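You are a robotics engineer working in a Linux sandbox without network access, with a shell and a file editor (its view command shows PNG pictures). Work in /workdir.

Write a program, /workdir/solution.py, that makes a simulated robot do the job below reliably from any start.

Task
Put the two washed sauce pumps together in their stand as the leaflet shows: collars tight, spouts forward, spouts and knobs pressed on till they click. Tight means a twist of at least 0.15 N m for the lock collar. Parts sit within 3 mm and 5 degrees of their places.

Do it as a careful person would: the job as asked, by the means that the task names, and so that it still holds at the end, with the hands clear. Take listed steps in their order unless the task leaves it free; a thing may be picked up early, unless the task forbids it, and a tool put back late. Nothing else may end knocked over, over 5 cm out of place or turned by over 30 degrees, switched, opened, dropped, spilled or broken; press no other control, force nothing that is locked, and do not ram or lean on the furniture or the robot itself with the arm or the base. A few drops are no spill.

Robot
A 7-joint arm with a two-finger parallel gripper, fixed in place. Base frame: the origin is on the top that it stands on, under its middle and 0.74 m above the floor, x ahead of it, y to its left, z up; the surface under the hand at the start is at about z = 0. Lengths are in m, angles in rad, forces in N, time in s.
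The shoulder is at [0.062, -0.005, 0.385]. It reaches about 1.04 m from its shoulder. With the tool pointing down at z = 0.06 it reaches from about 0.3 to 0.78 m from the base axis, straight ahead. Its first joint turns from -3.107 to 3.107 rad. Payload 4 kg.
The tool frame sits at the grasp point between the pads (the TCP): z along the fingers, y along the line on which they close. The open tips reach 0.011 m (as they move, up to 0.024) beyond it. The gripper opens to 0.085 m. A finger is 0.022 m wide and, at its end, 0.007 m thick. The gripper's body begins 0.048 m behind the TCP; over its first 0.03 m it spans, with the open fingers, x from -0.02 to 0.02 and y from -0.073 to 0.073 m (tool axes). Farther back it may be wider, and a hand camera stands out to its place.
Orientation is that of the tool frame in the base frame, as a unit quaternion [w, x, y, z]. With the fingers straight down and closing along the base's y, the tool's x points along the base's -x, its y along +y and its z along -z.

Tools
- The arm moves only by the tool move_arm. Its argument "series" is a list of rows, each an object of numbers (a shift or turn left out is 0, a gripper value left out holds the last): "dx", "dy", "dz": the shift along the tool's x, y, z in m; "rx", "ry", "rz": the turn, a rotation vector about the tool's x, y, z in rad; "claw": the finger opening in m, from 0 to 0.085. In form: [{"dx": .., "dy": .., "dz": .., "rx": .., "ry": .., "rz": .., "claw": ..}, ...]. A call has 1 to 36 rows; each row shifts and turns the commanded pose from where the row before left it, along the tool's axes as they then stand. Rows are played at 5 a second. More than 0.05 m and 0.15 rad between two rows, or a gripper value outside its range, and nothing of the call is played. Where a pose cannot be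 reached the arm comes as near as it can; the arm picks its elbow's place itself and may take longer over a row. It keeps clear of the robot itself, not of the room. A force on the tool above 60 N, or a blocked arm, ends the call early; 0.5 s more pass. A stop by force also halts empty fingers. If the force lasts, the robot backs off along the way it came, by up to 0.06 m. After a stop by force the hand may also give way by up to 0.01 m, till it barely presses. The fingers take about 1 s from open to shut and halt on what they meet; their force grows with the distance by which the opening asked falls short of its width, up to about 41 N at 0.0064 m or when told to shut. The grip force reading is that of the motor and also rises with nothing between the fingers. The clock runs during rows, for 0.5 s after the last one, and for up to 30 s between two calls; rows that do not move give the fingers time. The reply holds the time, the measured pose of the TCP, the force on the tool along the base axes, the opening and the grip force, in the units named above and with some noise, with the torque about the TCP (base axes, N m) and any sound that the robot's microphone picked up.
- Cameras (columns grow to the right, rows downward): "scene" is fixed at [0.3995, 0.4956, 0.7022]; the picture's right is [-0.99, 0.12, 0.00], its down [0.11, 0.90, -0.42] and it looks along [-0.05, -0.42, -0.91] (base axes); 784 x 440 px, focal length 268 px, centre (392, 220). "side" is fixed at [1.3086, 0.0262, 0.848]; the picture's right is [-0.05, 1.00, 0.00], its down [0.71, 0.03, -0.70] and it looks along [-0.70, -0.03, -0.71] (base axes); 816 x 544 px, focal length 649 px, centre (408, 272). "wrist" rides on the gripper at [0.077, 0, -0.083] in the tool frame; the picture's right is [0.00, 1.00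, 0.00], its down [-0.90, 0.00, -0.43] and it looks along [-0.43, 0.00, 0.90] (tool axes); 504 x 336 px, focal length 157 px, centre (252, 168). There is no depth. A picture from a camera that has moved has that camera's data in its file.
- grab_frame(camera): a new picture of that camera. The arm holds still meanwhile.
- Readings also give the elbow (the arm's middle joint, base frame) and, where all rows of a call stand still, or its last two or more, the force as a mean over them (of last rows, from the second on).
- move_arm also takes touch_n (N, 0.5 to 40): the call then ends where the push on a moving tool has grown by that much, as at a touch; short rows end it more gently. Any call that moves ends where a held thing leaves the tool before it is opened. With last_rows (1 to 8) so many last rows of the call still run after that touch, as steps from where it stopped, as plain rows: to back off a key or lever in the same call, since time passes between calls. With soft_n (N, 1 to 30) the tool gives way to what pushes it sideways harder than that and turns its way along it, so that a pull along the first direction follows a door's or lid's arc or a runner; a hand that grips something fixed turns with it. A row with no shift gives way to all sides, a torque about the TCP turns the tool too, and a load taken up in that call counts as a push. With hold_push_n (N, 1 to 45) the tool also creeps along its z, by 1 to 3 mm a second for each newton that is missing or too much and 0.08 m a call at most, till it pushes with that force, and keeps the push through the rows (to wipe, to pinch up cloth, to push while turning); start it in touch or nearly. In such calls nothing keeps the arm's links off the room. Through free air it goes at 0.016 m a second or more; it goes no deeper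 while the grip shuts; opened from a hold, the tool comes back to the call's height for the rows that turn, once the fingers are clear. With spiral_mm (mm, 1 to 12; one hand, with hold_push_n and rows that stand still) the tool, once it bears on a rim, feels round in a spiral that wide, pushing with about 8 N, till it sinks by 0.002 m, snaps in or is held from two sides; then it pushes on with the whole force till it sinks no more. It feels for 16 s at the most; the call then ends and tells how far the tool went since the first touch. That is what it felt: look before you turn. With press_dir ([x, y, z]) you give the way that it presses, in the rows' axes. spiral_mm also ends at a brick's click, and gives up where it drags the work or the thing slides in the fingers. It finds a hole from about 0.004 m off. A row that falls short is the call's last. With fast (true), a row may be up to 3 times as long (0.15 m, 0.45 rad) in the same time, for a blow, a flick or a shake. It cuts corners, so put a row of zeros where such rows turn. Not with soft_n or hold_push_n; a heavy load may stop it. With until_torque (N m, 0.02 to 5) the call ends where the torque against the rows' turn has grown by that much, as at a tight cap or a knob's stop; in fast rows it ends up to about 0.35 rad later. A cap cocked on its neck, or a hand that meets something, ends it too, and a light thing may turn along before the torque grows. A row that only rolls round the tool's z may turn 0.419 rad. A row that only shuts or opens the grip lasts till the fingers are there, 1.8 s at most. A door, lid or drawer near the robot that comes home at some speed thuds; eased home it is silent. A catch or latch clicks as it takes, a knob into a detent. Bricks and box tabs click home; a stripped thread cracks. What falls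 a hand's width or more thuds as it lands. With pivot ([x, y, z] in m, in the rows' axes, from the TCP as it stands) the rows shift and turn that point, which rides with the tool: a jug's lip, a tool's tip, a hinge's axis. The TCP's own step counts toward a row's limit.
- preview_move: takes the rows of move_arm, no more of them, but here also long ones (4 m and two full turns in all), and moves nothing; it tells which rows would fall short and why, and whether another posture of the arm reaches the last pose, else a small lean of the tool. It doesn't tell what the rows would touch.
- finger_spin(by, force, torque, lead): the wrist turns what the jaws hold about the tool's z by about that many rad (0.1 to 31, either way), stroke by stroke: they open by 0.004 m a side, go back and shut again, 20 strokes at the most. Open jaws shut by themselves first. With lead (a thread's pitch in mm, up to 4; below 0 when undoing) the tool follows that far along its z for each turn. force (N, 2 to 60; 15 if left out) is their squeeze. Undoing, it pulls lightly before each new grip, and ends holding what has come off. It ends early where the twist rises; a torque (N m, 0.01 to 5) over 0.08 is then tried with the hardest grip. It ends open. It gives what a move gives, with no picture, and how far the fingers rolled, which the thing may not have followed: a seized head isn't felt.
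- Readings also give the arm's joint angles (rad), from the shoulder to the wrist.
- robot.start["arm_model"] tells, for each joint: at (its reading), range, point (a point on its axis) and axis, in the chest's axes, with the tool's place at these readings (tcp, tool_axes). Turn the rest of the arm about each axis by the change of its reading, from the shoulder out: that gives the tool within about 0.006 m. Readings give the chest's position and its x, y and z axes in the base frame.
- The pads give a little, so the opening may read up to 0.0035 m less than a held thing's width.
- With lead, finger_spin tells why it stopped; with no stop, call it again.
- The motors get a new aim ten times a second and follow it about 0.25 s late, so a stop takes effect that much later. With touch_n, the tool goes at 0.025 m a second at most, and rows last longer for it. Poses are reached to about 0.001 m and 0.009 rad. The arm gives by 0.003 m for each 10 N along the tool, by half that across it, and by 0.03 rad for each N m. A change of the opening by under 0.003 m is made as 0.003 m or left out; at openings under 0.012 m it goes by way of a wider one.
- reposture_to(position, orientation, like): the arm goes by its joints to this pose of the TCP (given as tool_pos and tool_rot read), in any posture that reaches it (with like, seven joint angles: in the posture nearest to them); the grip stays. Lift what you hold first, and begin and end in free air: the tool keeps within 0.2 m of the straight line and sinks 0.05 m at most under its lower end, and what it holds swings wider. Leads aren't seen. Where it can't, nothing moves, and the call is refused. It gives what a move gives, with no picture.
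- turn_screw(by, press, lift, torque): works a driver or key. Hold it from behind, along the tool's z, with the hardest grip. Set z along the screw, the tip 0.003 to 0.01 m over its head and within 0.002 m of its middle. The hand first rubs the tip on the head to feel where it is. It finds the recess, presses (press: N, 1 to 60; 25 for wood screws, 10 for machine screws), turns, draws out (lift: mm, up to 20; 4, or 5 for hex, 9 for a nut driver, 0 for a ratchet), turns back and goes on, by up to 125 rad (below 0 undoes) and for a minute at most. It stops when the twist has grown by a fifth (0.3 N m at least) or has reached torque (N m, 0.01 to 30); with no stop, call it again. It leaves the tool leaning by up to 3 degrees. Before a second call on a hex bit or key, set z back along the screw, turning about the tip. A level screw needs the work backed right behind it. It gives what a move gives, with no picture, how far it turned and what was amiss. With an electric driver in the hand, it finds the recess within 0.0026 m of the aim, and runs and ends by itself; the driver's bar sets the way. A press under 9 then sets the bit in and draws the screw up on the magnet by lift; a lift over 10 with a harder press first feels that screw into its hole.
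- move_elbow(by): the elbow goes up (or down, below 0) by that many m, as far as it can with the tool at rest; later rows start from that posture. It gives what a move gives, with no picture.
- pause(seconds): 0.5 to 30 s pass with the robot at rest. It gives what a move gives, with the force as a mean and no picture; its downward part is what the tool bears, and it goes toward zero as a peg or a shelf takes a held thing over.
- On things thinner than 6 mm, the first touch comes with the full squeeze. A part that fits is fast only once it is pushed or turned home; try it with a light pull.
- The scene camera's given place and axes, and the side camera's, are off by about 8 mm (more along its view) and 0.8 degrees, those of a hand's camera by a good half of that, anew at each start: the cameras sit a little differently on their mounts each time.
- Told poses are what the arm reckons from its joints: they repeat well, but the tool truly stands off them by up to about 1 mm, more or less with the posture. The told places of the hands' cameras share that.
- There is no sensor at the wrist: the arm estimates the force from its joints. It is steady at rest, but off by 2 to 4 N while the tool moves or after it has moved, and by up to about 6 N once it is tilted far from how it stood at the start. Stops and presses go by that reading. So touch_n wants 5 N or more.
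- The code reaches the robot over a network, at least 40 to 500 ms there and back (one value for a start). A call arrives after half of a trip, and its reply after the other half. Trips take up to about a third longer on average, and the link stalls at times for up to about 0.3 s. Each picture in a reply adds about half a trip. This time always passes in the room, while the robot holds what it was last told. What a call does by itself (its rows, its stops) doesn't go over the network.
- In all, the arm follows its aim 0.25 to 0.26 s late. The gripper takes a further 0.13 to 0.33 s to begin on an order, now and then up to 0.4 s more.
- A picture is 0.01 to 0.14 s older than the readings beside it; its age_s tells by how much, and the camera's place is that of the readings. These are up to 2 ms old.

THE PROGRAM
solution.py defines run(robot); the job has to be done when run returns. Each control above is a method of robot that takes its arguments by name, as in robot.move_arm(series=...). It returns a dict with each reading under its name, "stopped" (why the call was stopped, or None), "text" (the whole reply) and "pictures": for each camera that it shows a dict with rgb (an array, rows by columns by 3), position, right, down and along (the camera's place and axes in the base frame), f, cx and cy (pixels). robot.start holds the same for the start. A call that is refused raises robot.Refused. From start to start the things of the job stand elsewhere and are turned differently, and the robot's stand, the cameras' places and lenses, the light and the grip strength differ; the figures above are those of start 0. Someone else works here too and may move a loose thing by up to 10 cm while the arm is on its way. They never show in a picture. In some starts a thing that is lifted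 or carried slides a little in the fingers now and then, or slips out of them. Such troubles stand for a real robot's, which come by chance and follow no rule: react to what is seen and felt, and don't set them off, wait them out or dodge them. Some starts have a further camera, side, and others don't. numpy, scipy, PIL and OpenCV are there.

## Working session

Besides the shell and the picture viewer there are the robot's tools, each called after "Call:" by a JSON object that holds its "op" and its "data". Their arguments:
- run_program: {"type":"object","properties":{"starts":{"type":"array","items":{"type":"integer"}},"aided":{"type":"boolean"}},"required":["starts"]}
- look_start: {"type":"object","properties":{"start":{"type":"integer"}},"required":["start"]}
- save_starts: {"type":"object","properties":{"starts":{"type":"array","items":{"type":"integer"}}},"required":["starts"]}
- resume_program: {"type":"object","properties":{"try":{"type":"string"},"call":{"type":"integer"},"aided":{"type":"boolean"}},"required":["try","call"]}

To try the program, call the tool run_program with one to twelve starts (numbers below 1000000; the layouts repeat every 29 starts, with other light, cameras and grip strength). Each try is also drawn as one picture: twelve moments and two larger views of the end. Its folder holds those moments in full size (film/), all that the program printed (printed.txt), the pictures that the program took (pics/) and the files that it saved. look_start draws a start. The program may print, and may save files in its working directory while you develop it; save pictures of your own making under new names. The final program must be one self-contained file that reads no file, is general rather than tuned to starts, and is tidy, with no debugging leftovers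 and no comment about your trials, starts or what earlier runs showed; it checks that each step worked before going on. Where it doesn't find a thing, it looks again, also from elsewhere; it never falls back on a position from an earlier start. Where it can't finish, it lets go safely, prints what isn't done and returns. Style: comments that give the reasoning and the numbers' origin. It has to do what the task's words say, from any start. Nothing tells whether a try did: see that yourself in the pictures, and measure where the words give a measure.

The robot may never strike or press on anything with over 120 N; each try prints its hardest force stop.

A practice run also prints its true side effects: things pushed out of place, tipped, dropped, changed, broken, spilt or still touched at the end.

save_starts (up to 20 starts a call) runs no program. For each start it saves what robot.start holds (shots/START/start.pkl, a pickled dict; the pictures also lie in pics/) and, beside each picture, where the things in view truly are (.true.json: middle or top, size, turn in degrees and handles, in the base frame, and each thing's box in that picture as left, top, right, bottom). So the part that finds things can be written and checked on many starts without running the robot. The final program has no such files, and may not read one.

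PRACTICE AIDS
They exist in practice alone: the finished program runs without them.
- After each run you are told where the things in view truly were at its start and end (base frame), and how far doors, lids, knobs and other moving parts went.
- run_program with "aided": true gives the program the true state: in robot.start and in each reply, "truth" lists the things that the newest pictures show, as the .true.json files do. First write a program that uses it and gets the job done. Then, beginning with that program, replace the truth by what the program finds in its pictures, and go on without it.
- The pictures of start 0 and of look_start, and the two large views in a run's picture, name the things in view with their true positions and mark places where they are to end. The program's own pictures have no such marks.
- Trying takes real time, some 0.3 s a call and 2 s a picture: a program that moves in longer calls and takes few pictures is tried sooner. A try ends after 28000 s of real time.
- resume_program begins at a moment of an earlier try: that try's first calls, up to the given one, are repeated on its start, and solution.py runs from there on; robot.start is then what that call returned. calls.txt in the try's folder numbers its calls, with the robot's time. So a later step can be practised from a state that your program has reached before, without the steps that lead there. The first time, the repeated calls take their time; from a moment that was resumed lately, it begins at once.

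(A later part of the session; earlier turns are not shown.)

```bash
cd /workdir && cat src/a_base.py src/b_shape.py src/c_models.py
```

```text
import contextlib
import copy
import dataclasses
import functools
import heapq
import itertools

import numpy as np
import cv2
from scipy.optimize import linprog
from scipy.spatial import cKDTree
from scipy.spatial.transform import Rotation

MM = 0.001
DEG = np.pi / 180
EX, EY, EZ = np.eye(3)


# ---------------------------------------------------------------------------
# Rigid motions. A pose is a 4 x 4 matrix, in metres.
# ---------------------------------------------------------------------------

def norm(v):
    return np.linalg.norm(v, axis=-1)


def unit(v):
    v = np.asarray(v, float)
    return v / np.maximum(norm(v), 1e-12)[..., None]


def rot(v):
    return cv2.Rodrigues(np.asarray(v, float))[0]


def rotvec(R):
    return Rotation.from_matrix(R).as_rotvec()


def pose(p=(0, 0, 0), R=None):
    T = np.eye(4)
    T[:3, 3] = p
    if R is not None:
        T[:3, :3] = R
    return T


def turn(axis, angle):
    return pose(R=rot(np.asarray(axis) * angle))


def flat(x, y, z=0.0, yaw=0.0):
    """An upright pose."""
    return pose((x, y, z), rot(EZ * yaw))


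def up(h):
    return pose((0, 0, h))


def inv(T):
    return pose(-T[:3, :3].T @ T[:3, 3], T[:3, :3].T)


def apply(T, P):
    return np.asarray(P) @ T[:3, :3].T + T[:3, 3]


def yaw_of(T):
    return np.arctan2(T[1, 0] - T[0, 1], T[0, 0] + T[1, 1])


def tilt_of(T):
    return np.arccos(np.clip(T[2, 2], -1, 1))


def wrap(a):
    return (a + np.pi) % (2 * np.pi) - np.pi


def between(a, b):
    """The shortest rotation that takes the direction a to b."""
    axis = np.cross(a, b)
    return rot(unit(axis) * np.arctan2(norm(axis), np.dot(a, b)))


def gap(A, B):
    """Distance and angle between two poses."""
    return norm(A[:3, 3] - B[:3, 3]), norm(rotvec(A[:3, :3].T @ B[:3, :3]))


def blend(A, B, s):
    step = rotvec(A[:3, :3].T @ B[:3, :3]) * s
    return pose(A[:3, 3] + s * (B[:3, 3] - A[:3, 3]), A[:3, :3] @ rot(step))


def across(axis):
    """Two unit vectors square to an axis and to each other."""
    u = unit(np.cross(axis, EX if abs(axis[0]) < 0.9 else EY))
    return u, np.cross(axis, u)


# ---------------------------------------------------------------------------
# Shapes: the edges that a camera sees, and the solids that hide or block.
# ---------------------------------------------------------------------------

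# What the samples along a round solid stand for.
FLANK, SPHERE, POLISHED = range(3)
# Polished steel mirrors the ceiling's light where its face is within these angles of the right
# slant: round the tube, and along it.
GLINT_WIDTH, GLINT_LENGTH = 19 * DEG, 25 * DEG


class Shape:
    """A rigid thing made of boxes and rods. It is described in mm and kept in m.

    An edge sample has a point, a tangent, and a shade: a direction in which the
    picture gets brighter across the edge, or zero where that can't be told.
    """

    def __init__(self, step=3.0):
        self.step = step
        self.fixed = np.zeros((0, 9))
        self.rounds = np.zeros((0, 9))
        self.boxes = np.zeros((0, 6))
        self.rods = np.zeros((0, 7))

    def _spread(self, length):
        n = max(2, round(length / self.step))
        return ((np.arange(n) + 0.5) / n)[:, None]

    def _add(self, P, T, shade):
        rows = np.hstack(np.broadcast_arrays(P * MM, T, np.asarray(shade, float)))
        self.fixed = np.vstack([self.fixed, rows])

    def line(self, a, b, shade=(0, 0, 0)):
        a, b = np.array(a, float), np.array(b, float)
        self._add(a + self._spread(norm(b - a)) * (b - a), unit(b - a), shade)

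    def frame(self, x0, x1, y0, y1, z, shade=0, corner=0):
        """A level rectangle; shade 1 is brighter outside, -1 brighter inside."""
        for x, side in ((x0, -1), (x1, 1)):
            self.line((x, y0 + corner, z), (x, y1 - corner, z), shade * side * EX)
        for y, side in ((y0, -1), (y1, 1)):
            self.line((x0 + corner, y, z), (x1 - corner, y, z), shade * side * EY)

    def circle(self, centre, r, shade=0):
        """A level circle; shade as for a frame."""
        a = 2 * np.pi * self._spread(max(2 * np.pi * r, 16 * self.step))
        out = np.cos(a) * EX + np.sin(a) * EY
        self._add(np.array(centre) + r * out, np.cross(EZ, out), shade * out)

    def outline(self, a, b, r, r2=None, sort=FLANK):
        """The two flanks of a rod or cone, which depend on the point of view."""
        a, b = np.array(a, float), np.array(b, float)
        s = self._spread(norm(b - a))
        r2 = r if r2 is None else r2
        rows = np.broadcast_arrays((a + s * (b - a)) * MM, unit(b - a))
        rest = np.broadcast_arrays((r + s * (r2 - r)) * MM, (r2 - r) / norm(b - a), sort)
        self.rounds = np.vstack([self.rounds, np.hstack([*rows, *rest])])

    def sphere(self, centre, r):
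        a = np.pi * (np.arange(12) + 0.5) / 12
        rows = [[*np.array(centre) * MM, 0, 0, 0, r * MM, t, SPHERE] for t in a]
        self.rounds = np.vstack([self.rounds, rows])

    def box(self, x0, x1, y0, y1, z0, z1):
        self.boxes = np.vstack([self.boxes, np.array([x0, y0, z0, x1, y1, z1]) * MM])

    def rod(self, a, b, r):
        self.rods = np.vstack([self.rods, np.array([*a, *b, r]) * MM])

    def drum(self, x, r, z0, z1, ends=(True, True)):
        """An upright cylinder with its edges."""
        self.rod((x, 0, z0), (x, 0, z1), r)
        self.outline((x, 0, z0), (x, 0, z1), r)
        for z, seen in zip((z0, z1), ends):
            if seen:
                self.circle((x, 0, z), r)

    def edges(self, eye, zenith):
        """Points, tangents and shades of all edges; eye and zenith are in the shape's frame."""
        # Light falls from above, so the fixed shades hold only for a thing that is upright.
        P, T, shades = [self.fixed[:, :3]], [self.fixed[:, 3:6]], [self.fixed[:, 6:] * (zenith[2] > 0.7)]
        C, A, (r, slope, sort) = self.rounds[:, :3], self.rounds[:, 3:6], self.rounds[:, 6:].T
        sight, ball = eye - C, sort == SPHERE
        high = np.sum(sight * A, 1)
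        toward = sight - high[:, None] * A
        far = np.maximum(norm(toward), 1e-6)
        toward = toward / far[:, None]
        lean = np.where(ball, r / far, (r + slope * high) / far)
        # On a thin polished tube the glint is far plainer than the flanks, and stands in for them.
        mirror = unit(unit(sight) + zenith)
        slant = np.sum(mirror * A, 1)
        glint = (sort == POLISHED) & (np.abs(slant) < np.sin(GLINT_LENGTH))
        toward[glint], lean[glint] = unit(mirror - slant[:, None] * A)[glint], np.cos(GLINT_WIDTH)
        side = np.cross(A, toward)
        if ball.any():
            u, v = across(toward[ball][0])
            side[ball] = np.outer(np.cos(slope[ball]), u) + np.outer(np.sin(slope[ball]), v)
        # An eye within the cone sees no flank; the samples then sink into the solid.
        r = np.where(np.abs(lean) < 1, r, 0)[:, None]
        lean = np.clip(lean, -1, 1)[:, None]
        for sign in (1, -1):
            out = lean * toward + sign * np.sqrt(1 - lean ** 2) * side
            P.append(C + r * out)
            T.append(np.where(ball[:, None], np.cross(toward, side), A + slope[:, None] * out))
            shades.append(-sign * side * glint[:, None])
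        return np.vstack(P), np.vstack(T), np.vstack(shades)

    def hides(self, P, eye, grow=-0.3 * MM):
        """Whether a solid lies between each point and the eye (all in the shape's frame)."""
        D = eye - P
        hidden = np.zeros(len(P), bool)
        if len(self.boxes):
            rate = 1 / np.where(np.abs(D) < 1e-9, 1e-9, D)[:, None]
            t0 = (self.boxes[:, :3] - grow - P[:, None]) * rate
            t1 = (self.boxes[:, 3:] + grow - P[:, None]) * rate
            enter = np.maximum(np.minimum(t0, t1).max(2), 0)
            hidden |= (enter < np.minimum(np.maximum(t0, t1).min(2), 1)).any(1)
        if len(self.rods):
            start, span = self.rods[:, :3], self.rods[:, 3:6] - self.rods[:, :3]
            axis, offset = unit(span), P[:, None] - start
            h, dh = np.sum(offset * axis, 2), D @ axis.T
            dh = np.where(np.abs(dh) < 1e-9, 1e-9, dh)
            a = np.maximum(np.sum(D * D, 1)[:, None] - dh * dh, 1e-12)
            b = np.sum(offset * D[:, None], 2) - h * dh
            c = np.sum(offset * offset, 2) - h * h - (self.rods[:, 6] + grow) ** 2
            root = np.sqrt(np.maximum(b * b - a * c, 0))
            t0, t1 = (-grow - h) / dh, (norm(span) + grow - h) / dh
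            enter = np.maximum(np.maximum((-b - root) / a, np.minimum(t0, t1)), 0)
            hidden |= (enter < np.minimum(np.minimum((root - b) / a, np.maximum(t0, t1)), 1)).any(1)
        return hidden

    def distance(self, P):
        """Signed distance of points (in the shape's frame) from the solids."""
        d = np.full(len(P), np.inf)
        for box in self.boxes:
            q = np.maximum(box[:3] - P, P - box[3:])
            d = np.minimum(d, norm(np.maximum(q, 0)) + np.minimum(q.max(1), 0))
        for rod in self.rods:
            span, offset = rod[3:6] - rod[:3], P - rod[:3]
            h = offset @ unit(span)
            wide = np.sqrt(np.maximum(np.sum(offset * offset, 1) - h * h, 0)) - rod[6]
            long = np.maximum(-h, h - norm(span))
            outside = np.hypot(np.maximum(wide, 0), np.maximum(long, 0))
            d = np.minimum(d, outside + np.minimum(np.maximum(wide, long), 0))
        return d

    def cloud(self, step):
        """Points on the faces of the solids, about step mm apart."""
        def ticks(a, b):
            return np.linspace(a, b, max(2, round((b - a) / (step * MM)) + 1))

        points = []
        for box in self.boxes:
            grid = np.stack(np.meshgrid(*map(ticks, box[:3], box[3:])), -1).reshape(-1, 3)
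            points.append(grid[((grid == box[:3]) | (grid == box[3:])).any(1)])
        for rod in self.rods:
            start, span, r = rod[:3], rod[3:6] - rod[:3], rod[6]
            u, v = across(unit(span))
            hoops = [(h, r) for h in ticks(0, norm(span))]
            hoops += [(h, q) for h in (0, norm(span)) for q in ticks(0, r)[:-1]]
            for h, q in hoops:
                a = np.linspace(0, 2 * np.pi, max(12, round(2 * np.pi * q / (step * MM))), False)
                points.append(start + h * unit(span) + q * (np.outer(np.cos(a), u)
                                                            + np.outer(np.sin(a), v)))
        return np.vstack(points)


# ---------------------------------------------------------------------------
# The things of the job. All sizes are in mm and were measured in close pictures.
# A part's frame has z up and x forward as it is mounted, and its foot at z = 0.
# ---------------------------------------------------------------------------

UPRIGHT, ON_SIDE, UPSIDE_DOWN = (0, 0, -1), (1, 0, 0), (0, 0, 1)
# Heights over the table: of a mat, and of the plate of a cover that sits on its jar.
MAT_TOP, PLATE_TOP = 8 * MM, 119.7 * MM


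class Kind(Shape):
    """A shape with what is needed to find and to hold it.

    turns: how many turns about z look alike (0 for a round thing).
    rests: the directions, in its frame, that may point down when it lies loose.
    falls: further such directions, that come about only by a fall.
    twins: half turns (about these axes) after which it has much the same outline.
    holds: where the pads may sit, as (from, to, width, closing way or None, cost):
           a line between two faces, or the axis of a round section.
    """

    def __init__(self, name, step, turns=1, rests=(UPRIGHT,), falls=(), twins=(), colour=None):
        super().__init__(step)
        self.name, self.turns, self.twins, self.colour = name, turns, twins, colour
        self.rests, self.falls = [unit(d) for d in rests], [unit(d) for d in falls]
        self.holds = []

    def hold(self, a, b, width, closing=None, cost=0.0):
        self.holds.append((np.array(a) * MM, np.array(b) * MM, width * MM, closing, cost))

    def finish(self, step=4):
        self.points = self.cloud(step)
        self.middle = (self.points.min(0) + self.points.max(0)) / 2
        self.radius = norm(self.points - self.middle).max()
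        return self


def make_jar():
    k = Kind('jar', 4, 2, falls=(ON_SIDE, (0, 1, 0), UPSIDE_DOWN))
    k.frame(-53.7, 53.7, -28.7, 28.7, 108, shade=-1, corner=4)
    k.frame(-51, 51, -26, 26, 108, shade=1, corner=3)
    k.frame(-54, 54, -29, 29, 0, corner=4)
    k.box(-54, 54, -29, 29, 0, 3)
    for s in (-1, 1):
        k.box(*sorted((51 * s, 54 * s)), -29, 29, 0, 108)
        k.box(-54, 54, *sorted((26 * s, 29 * s)), 0, 108)
        for y in (-29, 29):
            k.line((54 * s, y, 4), (54 * s, y, 104))
        k.hold((38 * s, 0, 84), (38 * s, 0, 108), 58, EY, 1.5)
        k.hold((52.5 * s, 0, 84), (52.5 * s, 0, 108), 3, EX, 3.0)
        k.hold((0, 27.5 * s, 84), (0, 27.5 * s, 108), 3, EY, 3.0)
    k.hold((0, 0, 84), (0, 0, 108), 58, EY)
    return k.finish()


def make_cover():
    # Toppled, it rests on an edge of its plate and on the foot of its cylinder or riser.
    k = Kind('cover', 4, 1, (UPRIGHT, (0, 1, -0.16), (0, -1, -0.16)),
             ((-1, 0, -0.25), (1, 0, -0.2), (0.16, 0, 1)), (EZ,))
    k.frame(-55.7, 55.7, -30.7, 30.7, 93.7)
    k.frame(-55.7, 55.7, -30.7, 30.7, 90.6)
    k.box(-55.7, 55.7, -30.7, 30.7, 90.6, 93.7)
    k.frame(-49, 49, -23.6, 23.6, 81, corner=6)
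    k.box(-49, 49, -23.6, 23.6, 81, 90.6)
    # Under the plate hang the cylinder and the riser, joined at their feet.
    for x, r, foot in ((-17, 16, 0), (33, 5.75, 2)):
        k.rod((x, 0, foot), (x, 0, 81), r)
        k.outline((x, 0, foot), (x, 0, 81), r, sort=POLISHED)
    k.circle((-17, 0, 0), 16)
    k.box(0, 32, -5.5, 5.5, 1.5, 12)
    for y, z in itertools.product((-5.5, 5.5), (1.5, 12)):
        k.line((0, y, z), (28, y, z))
    k.step = 2.5
    k.drum(-17, 16.2, 93.7, 110.2)
    k.circle((-17, 0, 110.2), 13.3)
    k.drum(32, 10.7, 93.7, 102.7)
    k.circle((32, 0, 102.7), 8)
    # The plate's edges fix its heading in the fingers; the round neck does not.
    k.hold((-16, 0, 92), (6, 0, 92), 62, EY)
    k.hold((-17, 0, 94), (-17, 0, 110), 32.8, None, 1.5)
    k.hold((-17, 0, 50), (-17, 0, 76), 32.5, None, 3.0)
    # Lying in a tight spot, it can still be pinched across plate and lip, between neck and nipple.
    for s in (-1, 1):
        k.hold((10, 10 * s, 87.3), (10, 24 * s, 87.3), 12.7, EZ, 5.0)
    return k.finish()


def make_ball():
    k = Kind('ball', 2, 0, colour='blue')
    k.sphere((0, 0, 8.5), 8.5)
    # Three drums stand for the sphere, and keep within its outline.
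    for r, h in ((8, 2.8), (6, 6), (3, 8)):
        k.rod((0, 0, 8.5 - h), (0, 0, 8.5 + h), r)
    k.hold((0, 0, 7), (0, 0, 10), 17)
    return k.finish(3)


def make_plunger():
    k = Kind('plunger', 2.5, 0, falls=(ON_SIDE,))
    k.drum(0, 12.25, 0, 5)
    k.rod((0, 0, 5), (0, 0, 57), 10)
    k.drum(0, 12.25, 57, 69)
    k.drum(0, 5.9, 69, 129, (False, True))
    k.drum(0, 3.75, 129, 137, (False, True))
    k.hold((0, 0, 104), (0, 0, 129), 12)
    k.hold((0, 0, 72), (0, 0, 94), 12, None, 1.0)
    return k.finish()


def make_collar():
    k = Kind('collar', 2.5, 0, falls=(ON_SIDE, UPSIDE_DOWN), twins=(EY,), colour='black')
    k.drum(0, 21.5, 0, 18)
    k.circle((0, 0, 18), 7.7)
    k.circle((0, 0, 0), 17.5)
    k.hold((0, 0, 2), (0, 0, 18), 43)
    k.hold((-20, 0, 9), (20, 0, 9), 18, EZ, 2.0)
    return k.finish()


def make_ring():
    k = Kind('ring', 2, 0, (UPRIGHT, ON_SIDE))
    k.drum(0, 11.85, 0, 16)
    for z in (0, 16):
        k.circle((0, 0, z), 6.85, shade=1)
    k.hold((0, 0, 1), (0, 0, 16), 24)
    k.hold((-11, 0, 8), (11, 0, 8), 16, EZ, 2.0)
    return k.finish(3)


def make_knob(colour):
    k = Kind(colour + ' knob', 2.5, 0, falls=(UPSIDE_DOWN, (1, 0, -0.33)), colour=colour)
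    k.drum(0, 14, 0, 12, (True, False))
    k.drum(0, 18, 12, 22)
    k.rod((0, 0, 22), (0, 0, 26), 13)
    k.hold((0, 0, 12), (0, 0, 23), 36)
    return k.finish()


def make_valve():
    k = Kind('valve', 1.5, 0, (UPRIGHT, ON_SIDE), twins=(EX,), colour='orange')
    k.drum(0, 6.95, 0, 16, (True, False))
    k.outline((0, 0, 16), (0, 0, 22), 6.95, 3.2)
    k.circle((0, 0, 22), 3.2)
    k.rod((0, 0, 16), (0, 0, 22), 3.2)
    k.hold((0, 0, 5), (0, 0, 16), 13.9)
    k.hold((-3, 0, 11), (3, 0, 11), 22, EZ, 2.0)
    return k.finish(3)


def make_spout():
    # It can't stand; it lies on the cup's shoulder and on the tube.
    k = Kind('spout', 2, 1, ((0, 1, 0.326), (0, -1, 0.326)))
    k.drum(0, 15, 0, 26.9)
    k.circle((0, 0, 0), 12.4)
    k.outline((0, 0, 26.9), (0, 0, 33), 15, 6.4)
    k.rod((0, 0, 26.9), (0, 0, 30), 10)
    tube = [(0, 0, 33), (0, 0, 47), (3, 0, 53.3), (9.5, 0, 56), (45, 0, 56), (51.5, 0, 53.3), (58, 0, 41)]
    for a, b in zip(tube, tube[1:]):
        k.outline(a, b, 5.5, sort=POLISHED)
        k.rod(a, b, 5.5)
    k.weight = np.array([16, 0, 43]) * MM
    # Flat pads on the tube's bend fix its heading; on the cup they do not.
    k.hold((2, 0, 36), (2, 0, 59), 10.8, EY)
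    k.hold((0, 0, 3), (0, 0, 26), 30, None, 3.0)
    k.hold((0, 0, 34), (0, 0, 47), 10.8, EX, 4.0)
    for down in k.rests:
        k.hold((12, 0, 56), (32, 0, 56), 10.8, unit(np.cross(down, EX)), 4.0)
    return k.finish(3)


BAY_PITCH = 97.6


def make_stand():
    k = Kind('stand', 4, 2)
    k.box(-61, 61, -85, 85, 0, 8)
    for y in (-BAY_PITCH / 2, BAY_PITCH / 2):
        k.frame(-57.9, 57.9, y - 33.3, y + 33.3, 47.7, shade=1, corner=3)
        k.frame(-62.2, 62.2, y - 36.7, y + 36.7, 47.7, shade=-1, corner=3)
        for s in (-1, 1):
            k.box(*sorted((58 * s, 62 * s)), y - 36.5, y + 36.5, 8, 47.7)
            k.box(-62, 62, *sorted((y + 33.5 * s, y + 36.5 * s)), 8, 47.7)
    return k.finish(5)


PLUNGER_HOLDERS = ((-105.5, -83), (-105.5, -23.5))
SPOUT_PEGS = ((-123.6, 34.2), (-123.6, 88.4))
MAT_HALF = np.array([149, 109]) * MM


def make_mat(name):
    k = Kind(name, 5, 1, colour='green')
    k.frame(-149.5, 149.5, -109.5, 109.5, 7.5, shade=1, corner=6)
    k.box(-149.5, 149.5, -109.5, 109.5, 0, 7.5)
    if name == 'jar mat':
        for y in (-55.5, 55.5):
            k.box(-111, -28, y - 21, y + 21, 8, 41)
    else:
        for x, y in PLUNGER_HOLDERS:
            k.rod((x, y, 8), (x, y, 35), 17)
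        for x, y in SPOUT_PEGS:
            k.rod((x, y, 8), (x, y, 21), 10.6)
        for y in (-77, -25):
            k.rod((116, y, 8), (116, y, 11), 7.5)
    return k.finish(6)


def make_blue_mat():
    """The nearest thing of the job next door: a mat with eight jets and caps standing on it."""
    k = Kind('blue mat', 5, 1, colour='blue')
    k.frame(-124, 124, -62, 62, 6, shade=1, corner=3)
    k.box(-124, 124, -62, 62, 0, 6)
    for x, y in itertools.product((-93, -31, 31, 93), (-31, 31)):
        k.rod((x, y, 6), (x, y, 35), 14 if x == -93 else 11)
    return k.finish(6)


def make_surroundings():
    """What the hand keeps out of at both ends of the bench, in the stand's frame: the rest of
    the job next door with its leaflet, and the trolley with its tumblers."""
    k = Kind('surroundings', 6)
    k.box(-320, -40, -900, -630, 0, 120)
    k.box(-520, -320, -900, -620, 0, 280)
    k.box(-500, 60, 620, 900, 0, 200)
    return k.finish(25)


def make_leaflet():
    """The board in its own plane: x goes down along it to its foot, z out of its print."""
    k = Kind('leaflet', 6)
    k.frame(-298, 0, -210, 210, 0)
    k.box(-298, 0, -210, 210, -4, 0)
    return k.finish(8)


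def make_pedestal():
    """The robot's own foot, plate, column and camera post, in the base frame."""
    k = Kind('pedestal', 6)
    k.rod((0, 0, 0), (0, 0, 68), 112)
    k.box(-110, 122, -134, 221, 68, 102)
    k.rod((60, 0, 102), (60, 0, 440), 58)
    k.rod((-55, 190, 102), (-55, 190, 700), 45)
    return k.finish(9)


JAR, COVER, BALL, PLUNGER = make_jar(), make_cover(), make_ball(), make_plunger()
COLLAR, RING, VALVE, SPOUT = make_collar(), make_ring(), make_valve(), make_spout()
RED_KNOB, YELLOW_KNOB = make_knob('red'), make_knob('yellow')
STAND, LEAFLET, PEDESTAL = make_stand(), make_leaflet(), make_pedestal()
JAR_MAT, PARTS_MAT = make_mat('jar mat'), make_mat('parts mat')
BLUE_MAT, SURROUNDINGS = make_blue_mat(), make_surroundings()
SEATS = {PLUNGER: PLUNGER_HOLDERS, SPOUT: SPOUT_PEGS}
# The parts of the set, those first that are the hardest to mistake.
KIT = {RED_KNOB: 1, YELLOW_KNOB: 1, BALL: 2, VALVE: 2, COVER: 2, JAR: 2, COLLAR: 2, PLUNGER: 2,
       SPOUT: 2, RING: 2}


def tip_reach(width):
    """How far the tips stand beyond the TCP: each finger swings on a link of 57.5 mm."""
    return np.sqrt((57.5 * MM) ** 2 - (width / 2 - 5.5 * MM) ** 2) - 33 * MM


def make_pads():
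    """The edges of the wide open fingers' pads that the hand's camera sees, in the tool frame.
    A pad is a grey block with round corners, faced with 1.3 mm of black rubber."""
    k, tip = Kind('pads', 2), tip_reach(85 * MM) / MM
    for s in (-1, 1):
        face, block, back = 42.5 * s, 43.8 * s, 49.8 * s
        k.line((6, face, tip), (-6, face, tip), -s * EY)
        k.line((-11, face, tip - 6), (-11, face, tip - 35), -s * EY)
        k.line((10.1, block, tip - 2.1), (10.1, back - s, tip - 2.1), EZ)
        k.line((11, block, tip - 5), (11, block, tip - 35), s * EY)
        k.line((11, back, tip - 14), (11, back, tip - 35), -s * EY)
        k.line((11, block + s, tip - 37.3), (11, back - s, tip - 37.3), EZ)
    k.middle = np.zeros(3)
    return k


PADS = make_pads()


@functools.lru_cache(maxsize=None)
def hand(width_mm):
    """The gripper and the wrist in the tool frame. All but the fingers has 3 mm to spare."""
    k, h, tip = Shape(), width_mm / 2, tip_reach(width_mm * MM) / MM
    for s in (-1, 1):
        k.box(-11, 11, *sorted((s * h, s * (h + 7))), tip - 38, tip)
        k.box(-11, 11, *sorted((s * (h + 6), s * (h + 13))), tip - 45, tip - 5)
        k.box(-16, 16, *sorted((s * (h + 10), s * (h + 25))), tip - 50, tip - 27)
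        k.box(-20, 20, *sorted((s * (h + 4), s * (h + 39))), -70, tip - 36)
    wide = max(69, h + 37)
    k.box(-23, 23, -wide, wide, -98, -44)
    k.rod((0, 0, -92), (0, 0, -200), 47)
    k.rod((0, 0, -200), (0, 0, -360), 58)
    k.box(-61, -30, -25, 25, -122, -79)
    k.box(40, 81, -49, 49, -175, -129)
    # The camera's own housing comes last: it blocks, but it hides nothing from the camera.
    k.box(30, 101, -16, 16, -130, -79)
    k.corners = k.cloud(40)
    k.seen = Shape()
    k.seen.boxes = k.boxes[:9]
    return k
```

```bash
cd /workdir && cat src/f_room.py src/h_survey.py
```

```text
# ---------------------------------------------------------------------------
# The room: what stands where, free ways through it, and places to look from.
# ---------------------------------------------------------------------------

# Room to spare on the way: the arm cuts corners by about a centimetre at full speed.
TRAVEL_ROOM = 18 * MM
# The table's back edge, at the wall, is 0.6 m behind the stand; 2 cm more are kept free.
WALL = 0.58
# Half the thickness of the forearm and the elbow, with a centimetre to spare.
ARM_RADIUS = 55 * MM


class Obstacles:
    """Points on everything that the hand has to keep clear of, over a level floor."""

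    def __init__(self, things, floor=0.0):
        self.points = np.vstack([apply(t.T, t.kind.points) for t in things])
        self.things, self.floor = things, floor
        self.wall = next((inv(t.T)[0] for t in things if t.kind is SURROUNDINGS), np.array([0, 0, 0, 1.0]))

    def tree(self):
        return cKDTree(self.points)

    def around(self, point, radius):
        """The same, but quicker to ask, for a hand that stays near a point."""
        near = copy.copy(self)
        near.points = self.points[norm(self.points - point) < radius]
        return near

    def from_wall(self, P):
        return P @ self.wall[:3] + self.wall[3] + WALL

    def forearm_room(self, T):
        """How far the lower half of the forearm is from them at these tool poses."""
        wrist, elbow = wrist_and_elbow(T)
        P = np.linspace(wrist, (wrist + elbow) / 2, 4)
        return self.tree.query(P, distance_upper_bound=ARM_RADIUS + 2 * TRAVEL_ROOM)[0].min(0) - ARM_RADIUS

    def room(self, shape, corners, T, enough):
        """How far a shape at a pose is from them; more than enough is not worked out."""
        world = apply(T, corners)
        low, high = world.min(0) - enough, world.max(0) + enough
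        P = self.points
        for k in (2, 0, 1):
            P = P[(P[:, k] > low[k]) & (P[:, k] < high[k])]
        least = min(world[:, 2].min() - self.floor, self.from_wall(world).min(), enough)
        if low[2] < MAT_TOP:
            least = min(least, (world[:, 2] - ground_under(world, self.things)).min())
        return min(least, shape.distance(apply(inv(T), P)).min()) if len(P) else least

    def hand_room(self, T, width, load=None, enough=TRAVEL_ROOM):
        """The same for the hand, and for a load in it: a kind and its pose in the tool frame."""
        shape = hand(round(width / MM))
        least = min(self.room(shape, shape.corners, T, enough), self.forearm_room(T))
        if load:
            least = min(least, self.room(load[0], load[0].points, T @ load[1], enough))
        return least


def at_height(point, height):
    return np.r_[point[:2], height, point[3:]]


def chart_points(a, b):
    """From one chart point to another, both included, about half a row apart."""
    change = np.abs(b - a)
    length = norm(change[:3] * (1, max(a[0], b[0]) + 0.2, 1)) + HAND_LENGTH * norm(change[4:])
    return np.linspace(a, b, int(max(length / 0.025, (change[1] + change[3]) / 0.12)) + 2)


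def chart_line(*corners):
    """Poses along straight lines between chart points, the first left out."""
    return [from_chart(p) for a, b in zip(corners, corners[1:]) for p in chart_points(a, b)[1:]]


def route(start, goal, obstacles, width, load=None):
    """A free way from a chart point to a pose, or None. A part is carried low over the bench and
    raised only where it has to be, since one that falls from high up can bounce off the bench."""
    end = to_chart(goal)

    def free(poses, needed=TRAVEL_ROOM - 2 * MM):
        return all(obstacles.hand_room(T, width, load) >= needed for T in poses)

    def way_out(point):
        """A spot at or beside a point from which the hand can go straight up; under the leaning
        leaflet it can't. Next to the point itself the way can't have more room than that has."""
        needed = min(obstacles.hand_room(from_chart(point), width, load) - 2 * MM, 4 * MM)
        for reach, angle in [(0, 0), *itertools.product((0.03, 0.06, 0.1), np.arange(8) * np.pi / 4)]:
            spot = point + np.r_[reach * np.cos(angle), reach * np.sin(angle) / point[0], np.zeros(4)]
            if free(chart_line(point, spot, at_height(spot, max(spot[2], 0.33))), needed):
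                return spot
        return None

    direct = chart_line(start, end)
    if (load is None or end[2] < start[2]) and free(direct):
        return direct[:-1] + [goal]
    first, last = way_out(start), way_out(end)
    if first is None or last is None:
        return None
    points = chart_points(first, at_height(last, first[2]))
    for k in range(1, len(points)):
        while not free([from_chart(points[k])]):
            points[k:, 2] += 0.015
            if points[k, 2] > 0.56:
                return None
    # Each climb is a steep ramp that ends a step early, so that a cut corner does no harm.
    points[:, 2] = np.r_[points[1:, 2], max(points[-1, 2], last[2])]
    for k in range(len(points) - 2, -1, -1):
        points[k, 2] = max(points[k, 2], points[k + 1, 2] - 0.04)
    # The ramps may lead under something that overhangs; then the way goes over at its full height.
    for over in (points, [at_height(first, points[-1, 2]), points[-1]], [at_height(p, 0.42) for p in (first, last)]):
        if free(chart_line(*over)[:-1], 10 * MM):
            return chart_line(start, first, *over, last, end)[:-1] + [goal]
    return None


def travel_cost(start, T):
    """Roughly the seconds that it takes from a chart point to a pose."""
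    change = np.abs(to_chart(T) - start)
    return max(norm(change[:3] * (1, 0.5, 1)) / 0.23, (change[3] + norm(change[4:])) / 0.67)


def tool_turns():
    """Tool orientations to choose from: upright, or leaning by 20 or 40 degrees."""
    leans = [np.eye(3)] + [rot(lean * DEG * np.array([np.cos(a), np.sin(a), 0]))
                           for lean in (20, 40) for a in np.arange(8) * np.pi / 4]
    return np.array([lean @ rot(a * EZ) @ DOWN for lean in leans for a in np.arange(12) * np.pi / 6])


TOOL_TURNS = tool_turns()
# The camera's place in the tool frame, and a line of sight from it that the fingers leave
# free: 17 degrees off the tool's axis, a little above the middle of the picture.
LENS, SIGHT = np.array([0.077, 0, -0.083]), np.array([-0.29, 0, 0.957])


class Room:
    """What the robot knows of the things round it, and its moves among them."""

    def __init__(self, robot):
        self.arm = Arm(robot)
        # What the survey finds: the things, and the y of the ketchup bay in the stand's frame.
        self.things, self.ketchup = [], None
        # The part in the hand, its pose there, the hold on it, and the tool's pose when it was taken.
        self.held = self.in_hand = self.hold = self.origin = None
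        # Where a part of each kind was last known to be, and a height that the hand keeps above.
        self.lost, self.floor = {}, 0.0

    def of(self, kind):
        return [t for t in self.things if t.kind is kind]

    def loose(self, kind):
        return [t for t in self.of(kind) if not t.mounted]

    def lose(self, thing):
        self.things.remove(thing)
        self.lost[thing.kind] = thing.middle

    def others(self, *left_out):
        return [t for t in self.things if t is not self.held and t not in left_out]

    def obstacles(self, *left_out):
        return Obstacles(self.others(*left_out), self.floor)

    def load(self):
        return self.held and (self.held.kind, self.in_hand)

    def snap(self):
        view = self.arm.snap()
        if self.held:
            self.held.T = view.tool @ self.in_hand
            view.held = Thing(self.held.kind, self.held.T)
        return view

    def way_to(self, T, opening=None):
        width = max(self.arm.width, opening or 0)
        return route(self.arm.chart(), T, self.obstacles(), width, self.load())

    def go(self, way, opening=None):
        """Follow a way. As the hand turns, the elbow may sag aside towards the wall or the bench.
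        The hand then waits while it is raised, which leaves it up to 75 mm off its highest place."""
        arm, obstacles, least = self.arm, self.obstacles(), 0
        while way:
            elbows, highest = arm.foresee(way)[0], wrist_and_elbow(np.array(way))[1]
            near = (obstacles.from_wall(elbows) < ARM_RADIUS) | (elbows[:, 2] < 0.48)
            count = max(min(np.flatnonzero(near & (norm(elbows - highest) > 0.075)), default=len(way)), least)
            if count:
                if (least or self.held) and not arm.can_follow(way[:count]):
                    raise Tangled("the arm's joints would run into their stops")
                arm.follow(way[:count], opening)
            way, least = way[count:], 4
            if way:
                arm.read(arm.call('move_elbow', by=0.3))

    def untangle(self):
        """Back to the plain posture, with the elbow up and the wrist not flipped over. The hand
        first goes high and leans out in line with the forearm, where it hardly swings in this."""
        arm, here = self.arm, to_chart(self.arm.T)
        way = route(here, from_chart([0.4, here[1], 0.4, here[3], 0, -50 * DEG]), self.obstacles(), arm.width)
        with contextlib.suppress(Tangled):
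            arm.follow(way or [arm.T])
        if arm.T[2, 3] > 0.35:
            _, bearing, _, roll, *_ = map(float, to_chart(arm.T))
            arm.read(arm.call('reposture_to', position=arm.reply['tool_pos'], orientation=arm.reply['tool_rot'],
                              like=[bearing, 0.35, 0, 1.8, 0, 0.2, roll - np.pi]))

    def travel(self, T, opening=None):
        way = self.way_to(T, opening)
        if way is None:
            raise Trouble('no free way was found')
        self.go(way, opening)

    def look_at(self, point, distance=0.2, wish=EZ, unlike=(), target=None, side=np.zeros(3)):
        """Take a picture of a point from about that far and from about the wished direction,
        from another one than these earlier pictures, with the camera on that side of the hand."""
        toward = np.tile(-TOOL_TURNS @ SIGHT, (3, 1))
        extra = np.repeat([0, 0.06, 0.13], len(TOOL_TURNS))
        eyes = point + toward * (distance + extra)[:, None]
        poses = np.tile(np.eye(4), (len(eyes), 1, 1))
        poses[:, :3, :3] = np.tile(TOOL_TURNS, (3, 1, 1))
        poses[:, :3, 3] = eyes - poses[:, :3, :3] @ LENS
        cost = strain(poses) + 25 * extra + 12 * (1 - toward @ unit(wish)) + 3 * (1 + poses[:, 2, 2])
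        cost -= 6 * poses[:, :3, 0] @ side
        for view in unlike:
            angle = np.arccos(np.clip(toward @ unit(view.T[:3, 3] - point), -1, 1))
            cost += 4 * np.maximum(1 - angle / (30 * DEG), 0)
        start, obstacles = self.arm.chart(), self.obstacles()
        order = [k for k in np.argsort(cost) if np.isfinite(cost[k])]
        order.sort(key=lambda k: cost[k] + 0.35 * travel_cost(start, poses[k]))
        blocks = [(t.kind, inv(t.T)) for t in self.others(target)]

        def usable(k):
            ahead = [point + 0.02 * toward[k]]
            return (obstacles.hand_room(poses[k], self.arm.width, self.load()) >= TRAVEL_ROOM
                    and not any(kind.hides(apply(back, ahead), apply(back, eyes[k]))[0] for kind, back in blocks))

        best = None
        for way in filter(None, (self.way_to(poses[k]) for k in itertools.islice(filter(usable, order), 11))):
            # With joint 5 near a quarter turn, the next move may flip the wrist over.
            plain = abs(self.arm.foresee(way)[1][4]) < 1.2
            if (plain or best is None) and self.arm.can_follow(way):
                best = way
                if plain:
                    break
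        if best is None:
            raise Trouble('no place to look from was found')
        self.go(best)
        return self.snap()


# ---------------------------------------------------------------------------
# The survey: one look over the whole bench.
# ---------------------------------------------------------------------------

# The patch of the table that the job takes up, in the stand's frame.
BENCH = (-0.33, -0.56), (0.27, 0.58)


def locate_bench(room):
    """The stand's frame, roughly: from the first pictures, or else by looking round."""
    arm = room.arm
    views = [View(picture, told_pose(picture), np.zeros(6), *((arm.T, arm.width) if name == 'wrist' else ()))
             for name, picture in arm.robot.start['pictures'].items()]
    arm.follow([shifted(arm.T, EZ * max(0.34 - arm.T[2, 3], 0.01))], 0.085)
    for bearing in (0, 30, -30, None):
        frame, share = find_bench(views)
        if share > 0.3:
            return frame
        if bearing is not None:
            views.append(room.look_at(rot(bearing * DEG * EZ) @ EX * 0.5, 0.45))
    raise Trouble('the two green mats were not found')


def look_over(room, frame, distance):
    """Two rows of pictures, a fifth of a metre apart, so that each spot shows in several."""
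    ys = np.linspace(-0.42, 0.42, 5) * (-1 if apply(inv(frame), room.arm.T[:3, 3])[1] > 0 else 1)
    stops = [(0.08, y, EX) for y in ys] + [(-0.13, y, EY * np.sign(y + 0.01)) for y in ys[::-1]]
    views = []
    for x, y, lean in stops:
        with contextlib.suppress(Trouble):
            views.append(room.look_at(apply(frame, (x, y, 0)), distance, frame[:3, :3] @ (EZ + 0.35 * lean)))
    return views


def missing_parts(room):
    return {kind: count - len(room.of(kind)) for kind, count in KIT.items() if len(room.of(kind)) < count}


def search_bench(room, frame, views, fallen=False):
    """Add the parts that are still missing, where these pictures show them."""
    sweep = Sweep(views, frame, *BENCH, 3 * MM)
    room.things += find_parts(sweep, room.others(), missing_parts(room), fallen)


def read_labels(stand, views):
    """Turn the stand's frame to face the way that its labels do; gives the y of the bay with the
    red label. The labels are 80 by 20 mm, halfway up the bays' front walls."""
    def share(colour, x, y):
        P = apply(stand.T, [(x * 63.5 * MM, (y * BAY_PITCH / 2 + along) * MM, z * MM)
                            for along in range(-24, 25, 4) for z in range(18, 35, 4)])
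        shown = [(view, P[view.shows(P, [stand])]) for view in views]
        return max([view.at(view.mask(colour), view.project(Q)[None]).mean() for view, Q in shown
                    if len(Q) > 20], default=0)

    readings = {(x, y): share('red', x, y) + max(share('yellow', x, -y), share('orange', x, -y))
                for x in (1, -1) for y in (1, -1)}
    x, y = max(readings, key=readings.get)
    if readings[x, y] < 0.25:
        return None
    stand.T = stand.T @ turn(EZ, np.pi * (x < 0))
    return x * y * BAY_PITCH / 2 * MM


def survey(room):
    """Find everything, and which bay is for ketchup."""
    # Until the things are known, the hand keeps above the tallest, the leaflet (0.27 m).
    room.things, room.floor = [Thing(PEDESTAL, np.eye(4))], 0.285
    frame = locate_bench(room)
    surroundings = Thing(SURROUNDINGS, frame)
    room.things.append(surroundings)
    views = look_over(room, frame, 0.39)
    find_pads(views)
    fixtures = find_fixtures(views, frame, room.arm.mount)
    if min(support(thing, views, fixtures)[0] for thing in fixtures) < 0.33:
        views += look_over(room, fixtures[0].T, 0.45)
        fixtures = find_fixtures(views, frame, room.arm.mount)
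    stand = fixtures[0]
    surroundings.T = stand.T
    room.things += fixtures + find_blue_mat(views, stand)
    search_bench(room, stand.T, views)
    # A part that wasn't found may be in the way; a jar or a plunger is up to 0.15 m high.
    room.floor = 0.15 * bool(missing_parts(room))
    # Near pictures with the hand turned all round lay bare how the camera is mounted.
    start = room.arm.chart()
    rolls = np.array([60, 140, 220, 300])[::1 if start[3] < np.pi else -1] * DEG
    bearing = to_chart(pose(stand.middle, DOWN))[1]
    near = []
    for roll in rolls:
        side = rot((bearing + roll) * EZ) @ -EX
        near.append(room.look_at(stand.middle, 0.19, EZ + 0.4 * side, target=stand, side=side))
    near.append(room.look_at(stand.middle, 0.22, stand.T[:3, :3] @ (EZ + EX), target=stand))
    level = fixtures[:3] + [t for t in room.things if t.kind in (COLLAR, RING) and tilt_of(t.T) < DEG]
    for thing in level:
        thing.views = views + near
    calibrate(room.arm.mount, level, room.things, COARSE + (1.5, 1.5))
    ketchup = read_labels(stand, near)
    if ketchup is None:
        near.append(room.look_at(stand.middle, 0.22, stand.T[:3, :3] @ (EZ - EX), target=stand))
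        ketchup = read_labels(stand, near + views)
    if ketchup is None:
        raise Trouble("the stand's labels could not be read")
    if missing_parts(room):
        search_bench(room, stand.T, look_over(room, stand.T, 0.28))
    room.ketchup, room.floor = ketchup, 0.0
```

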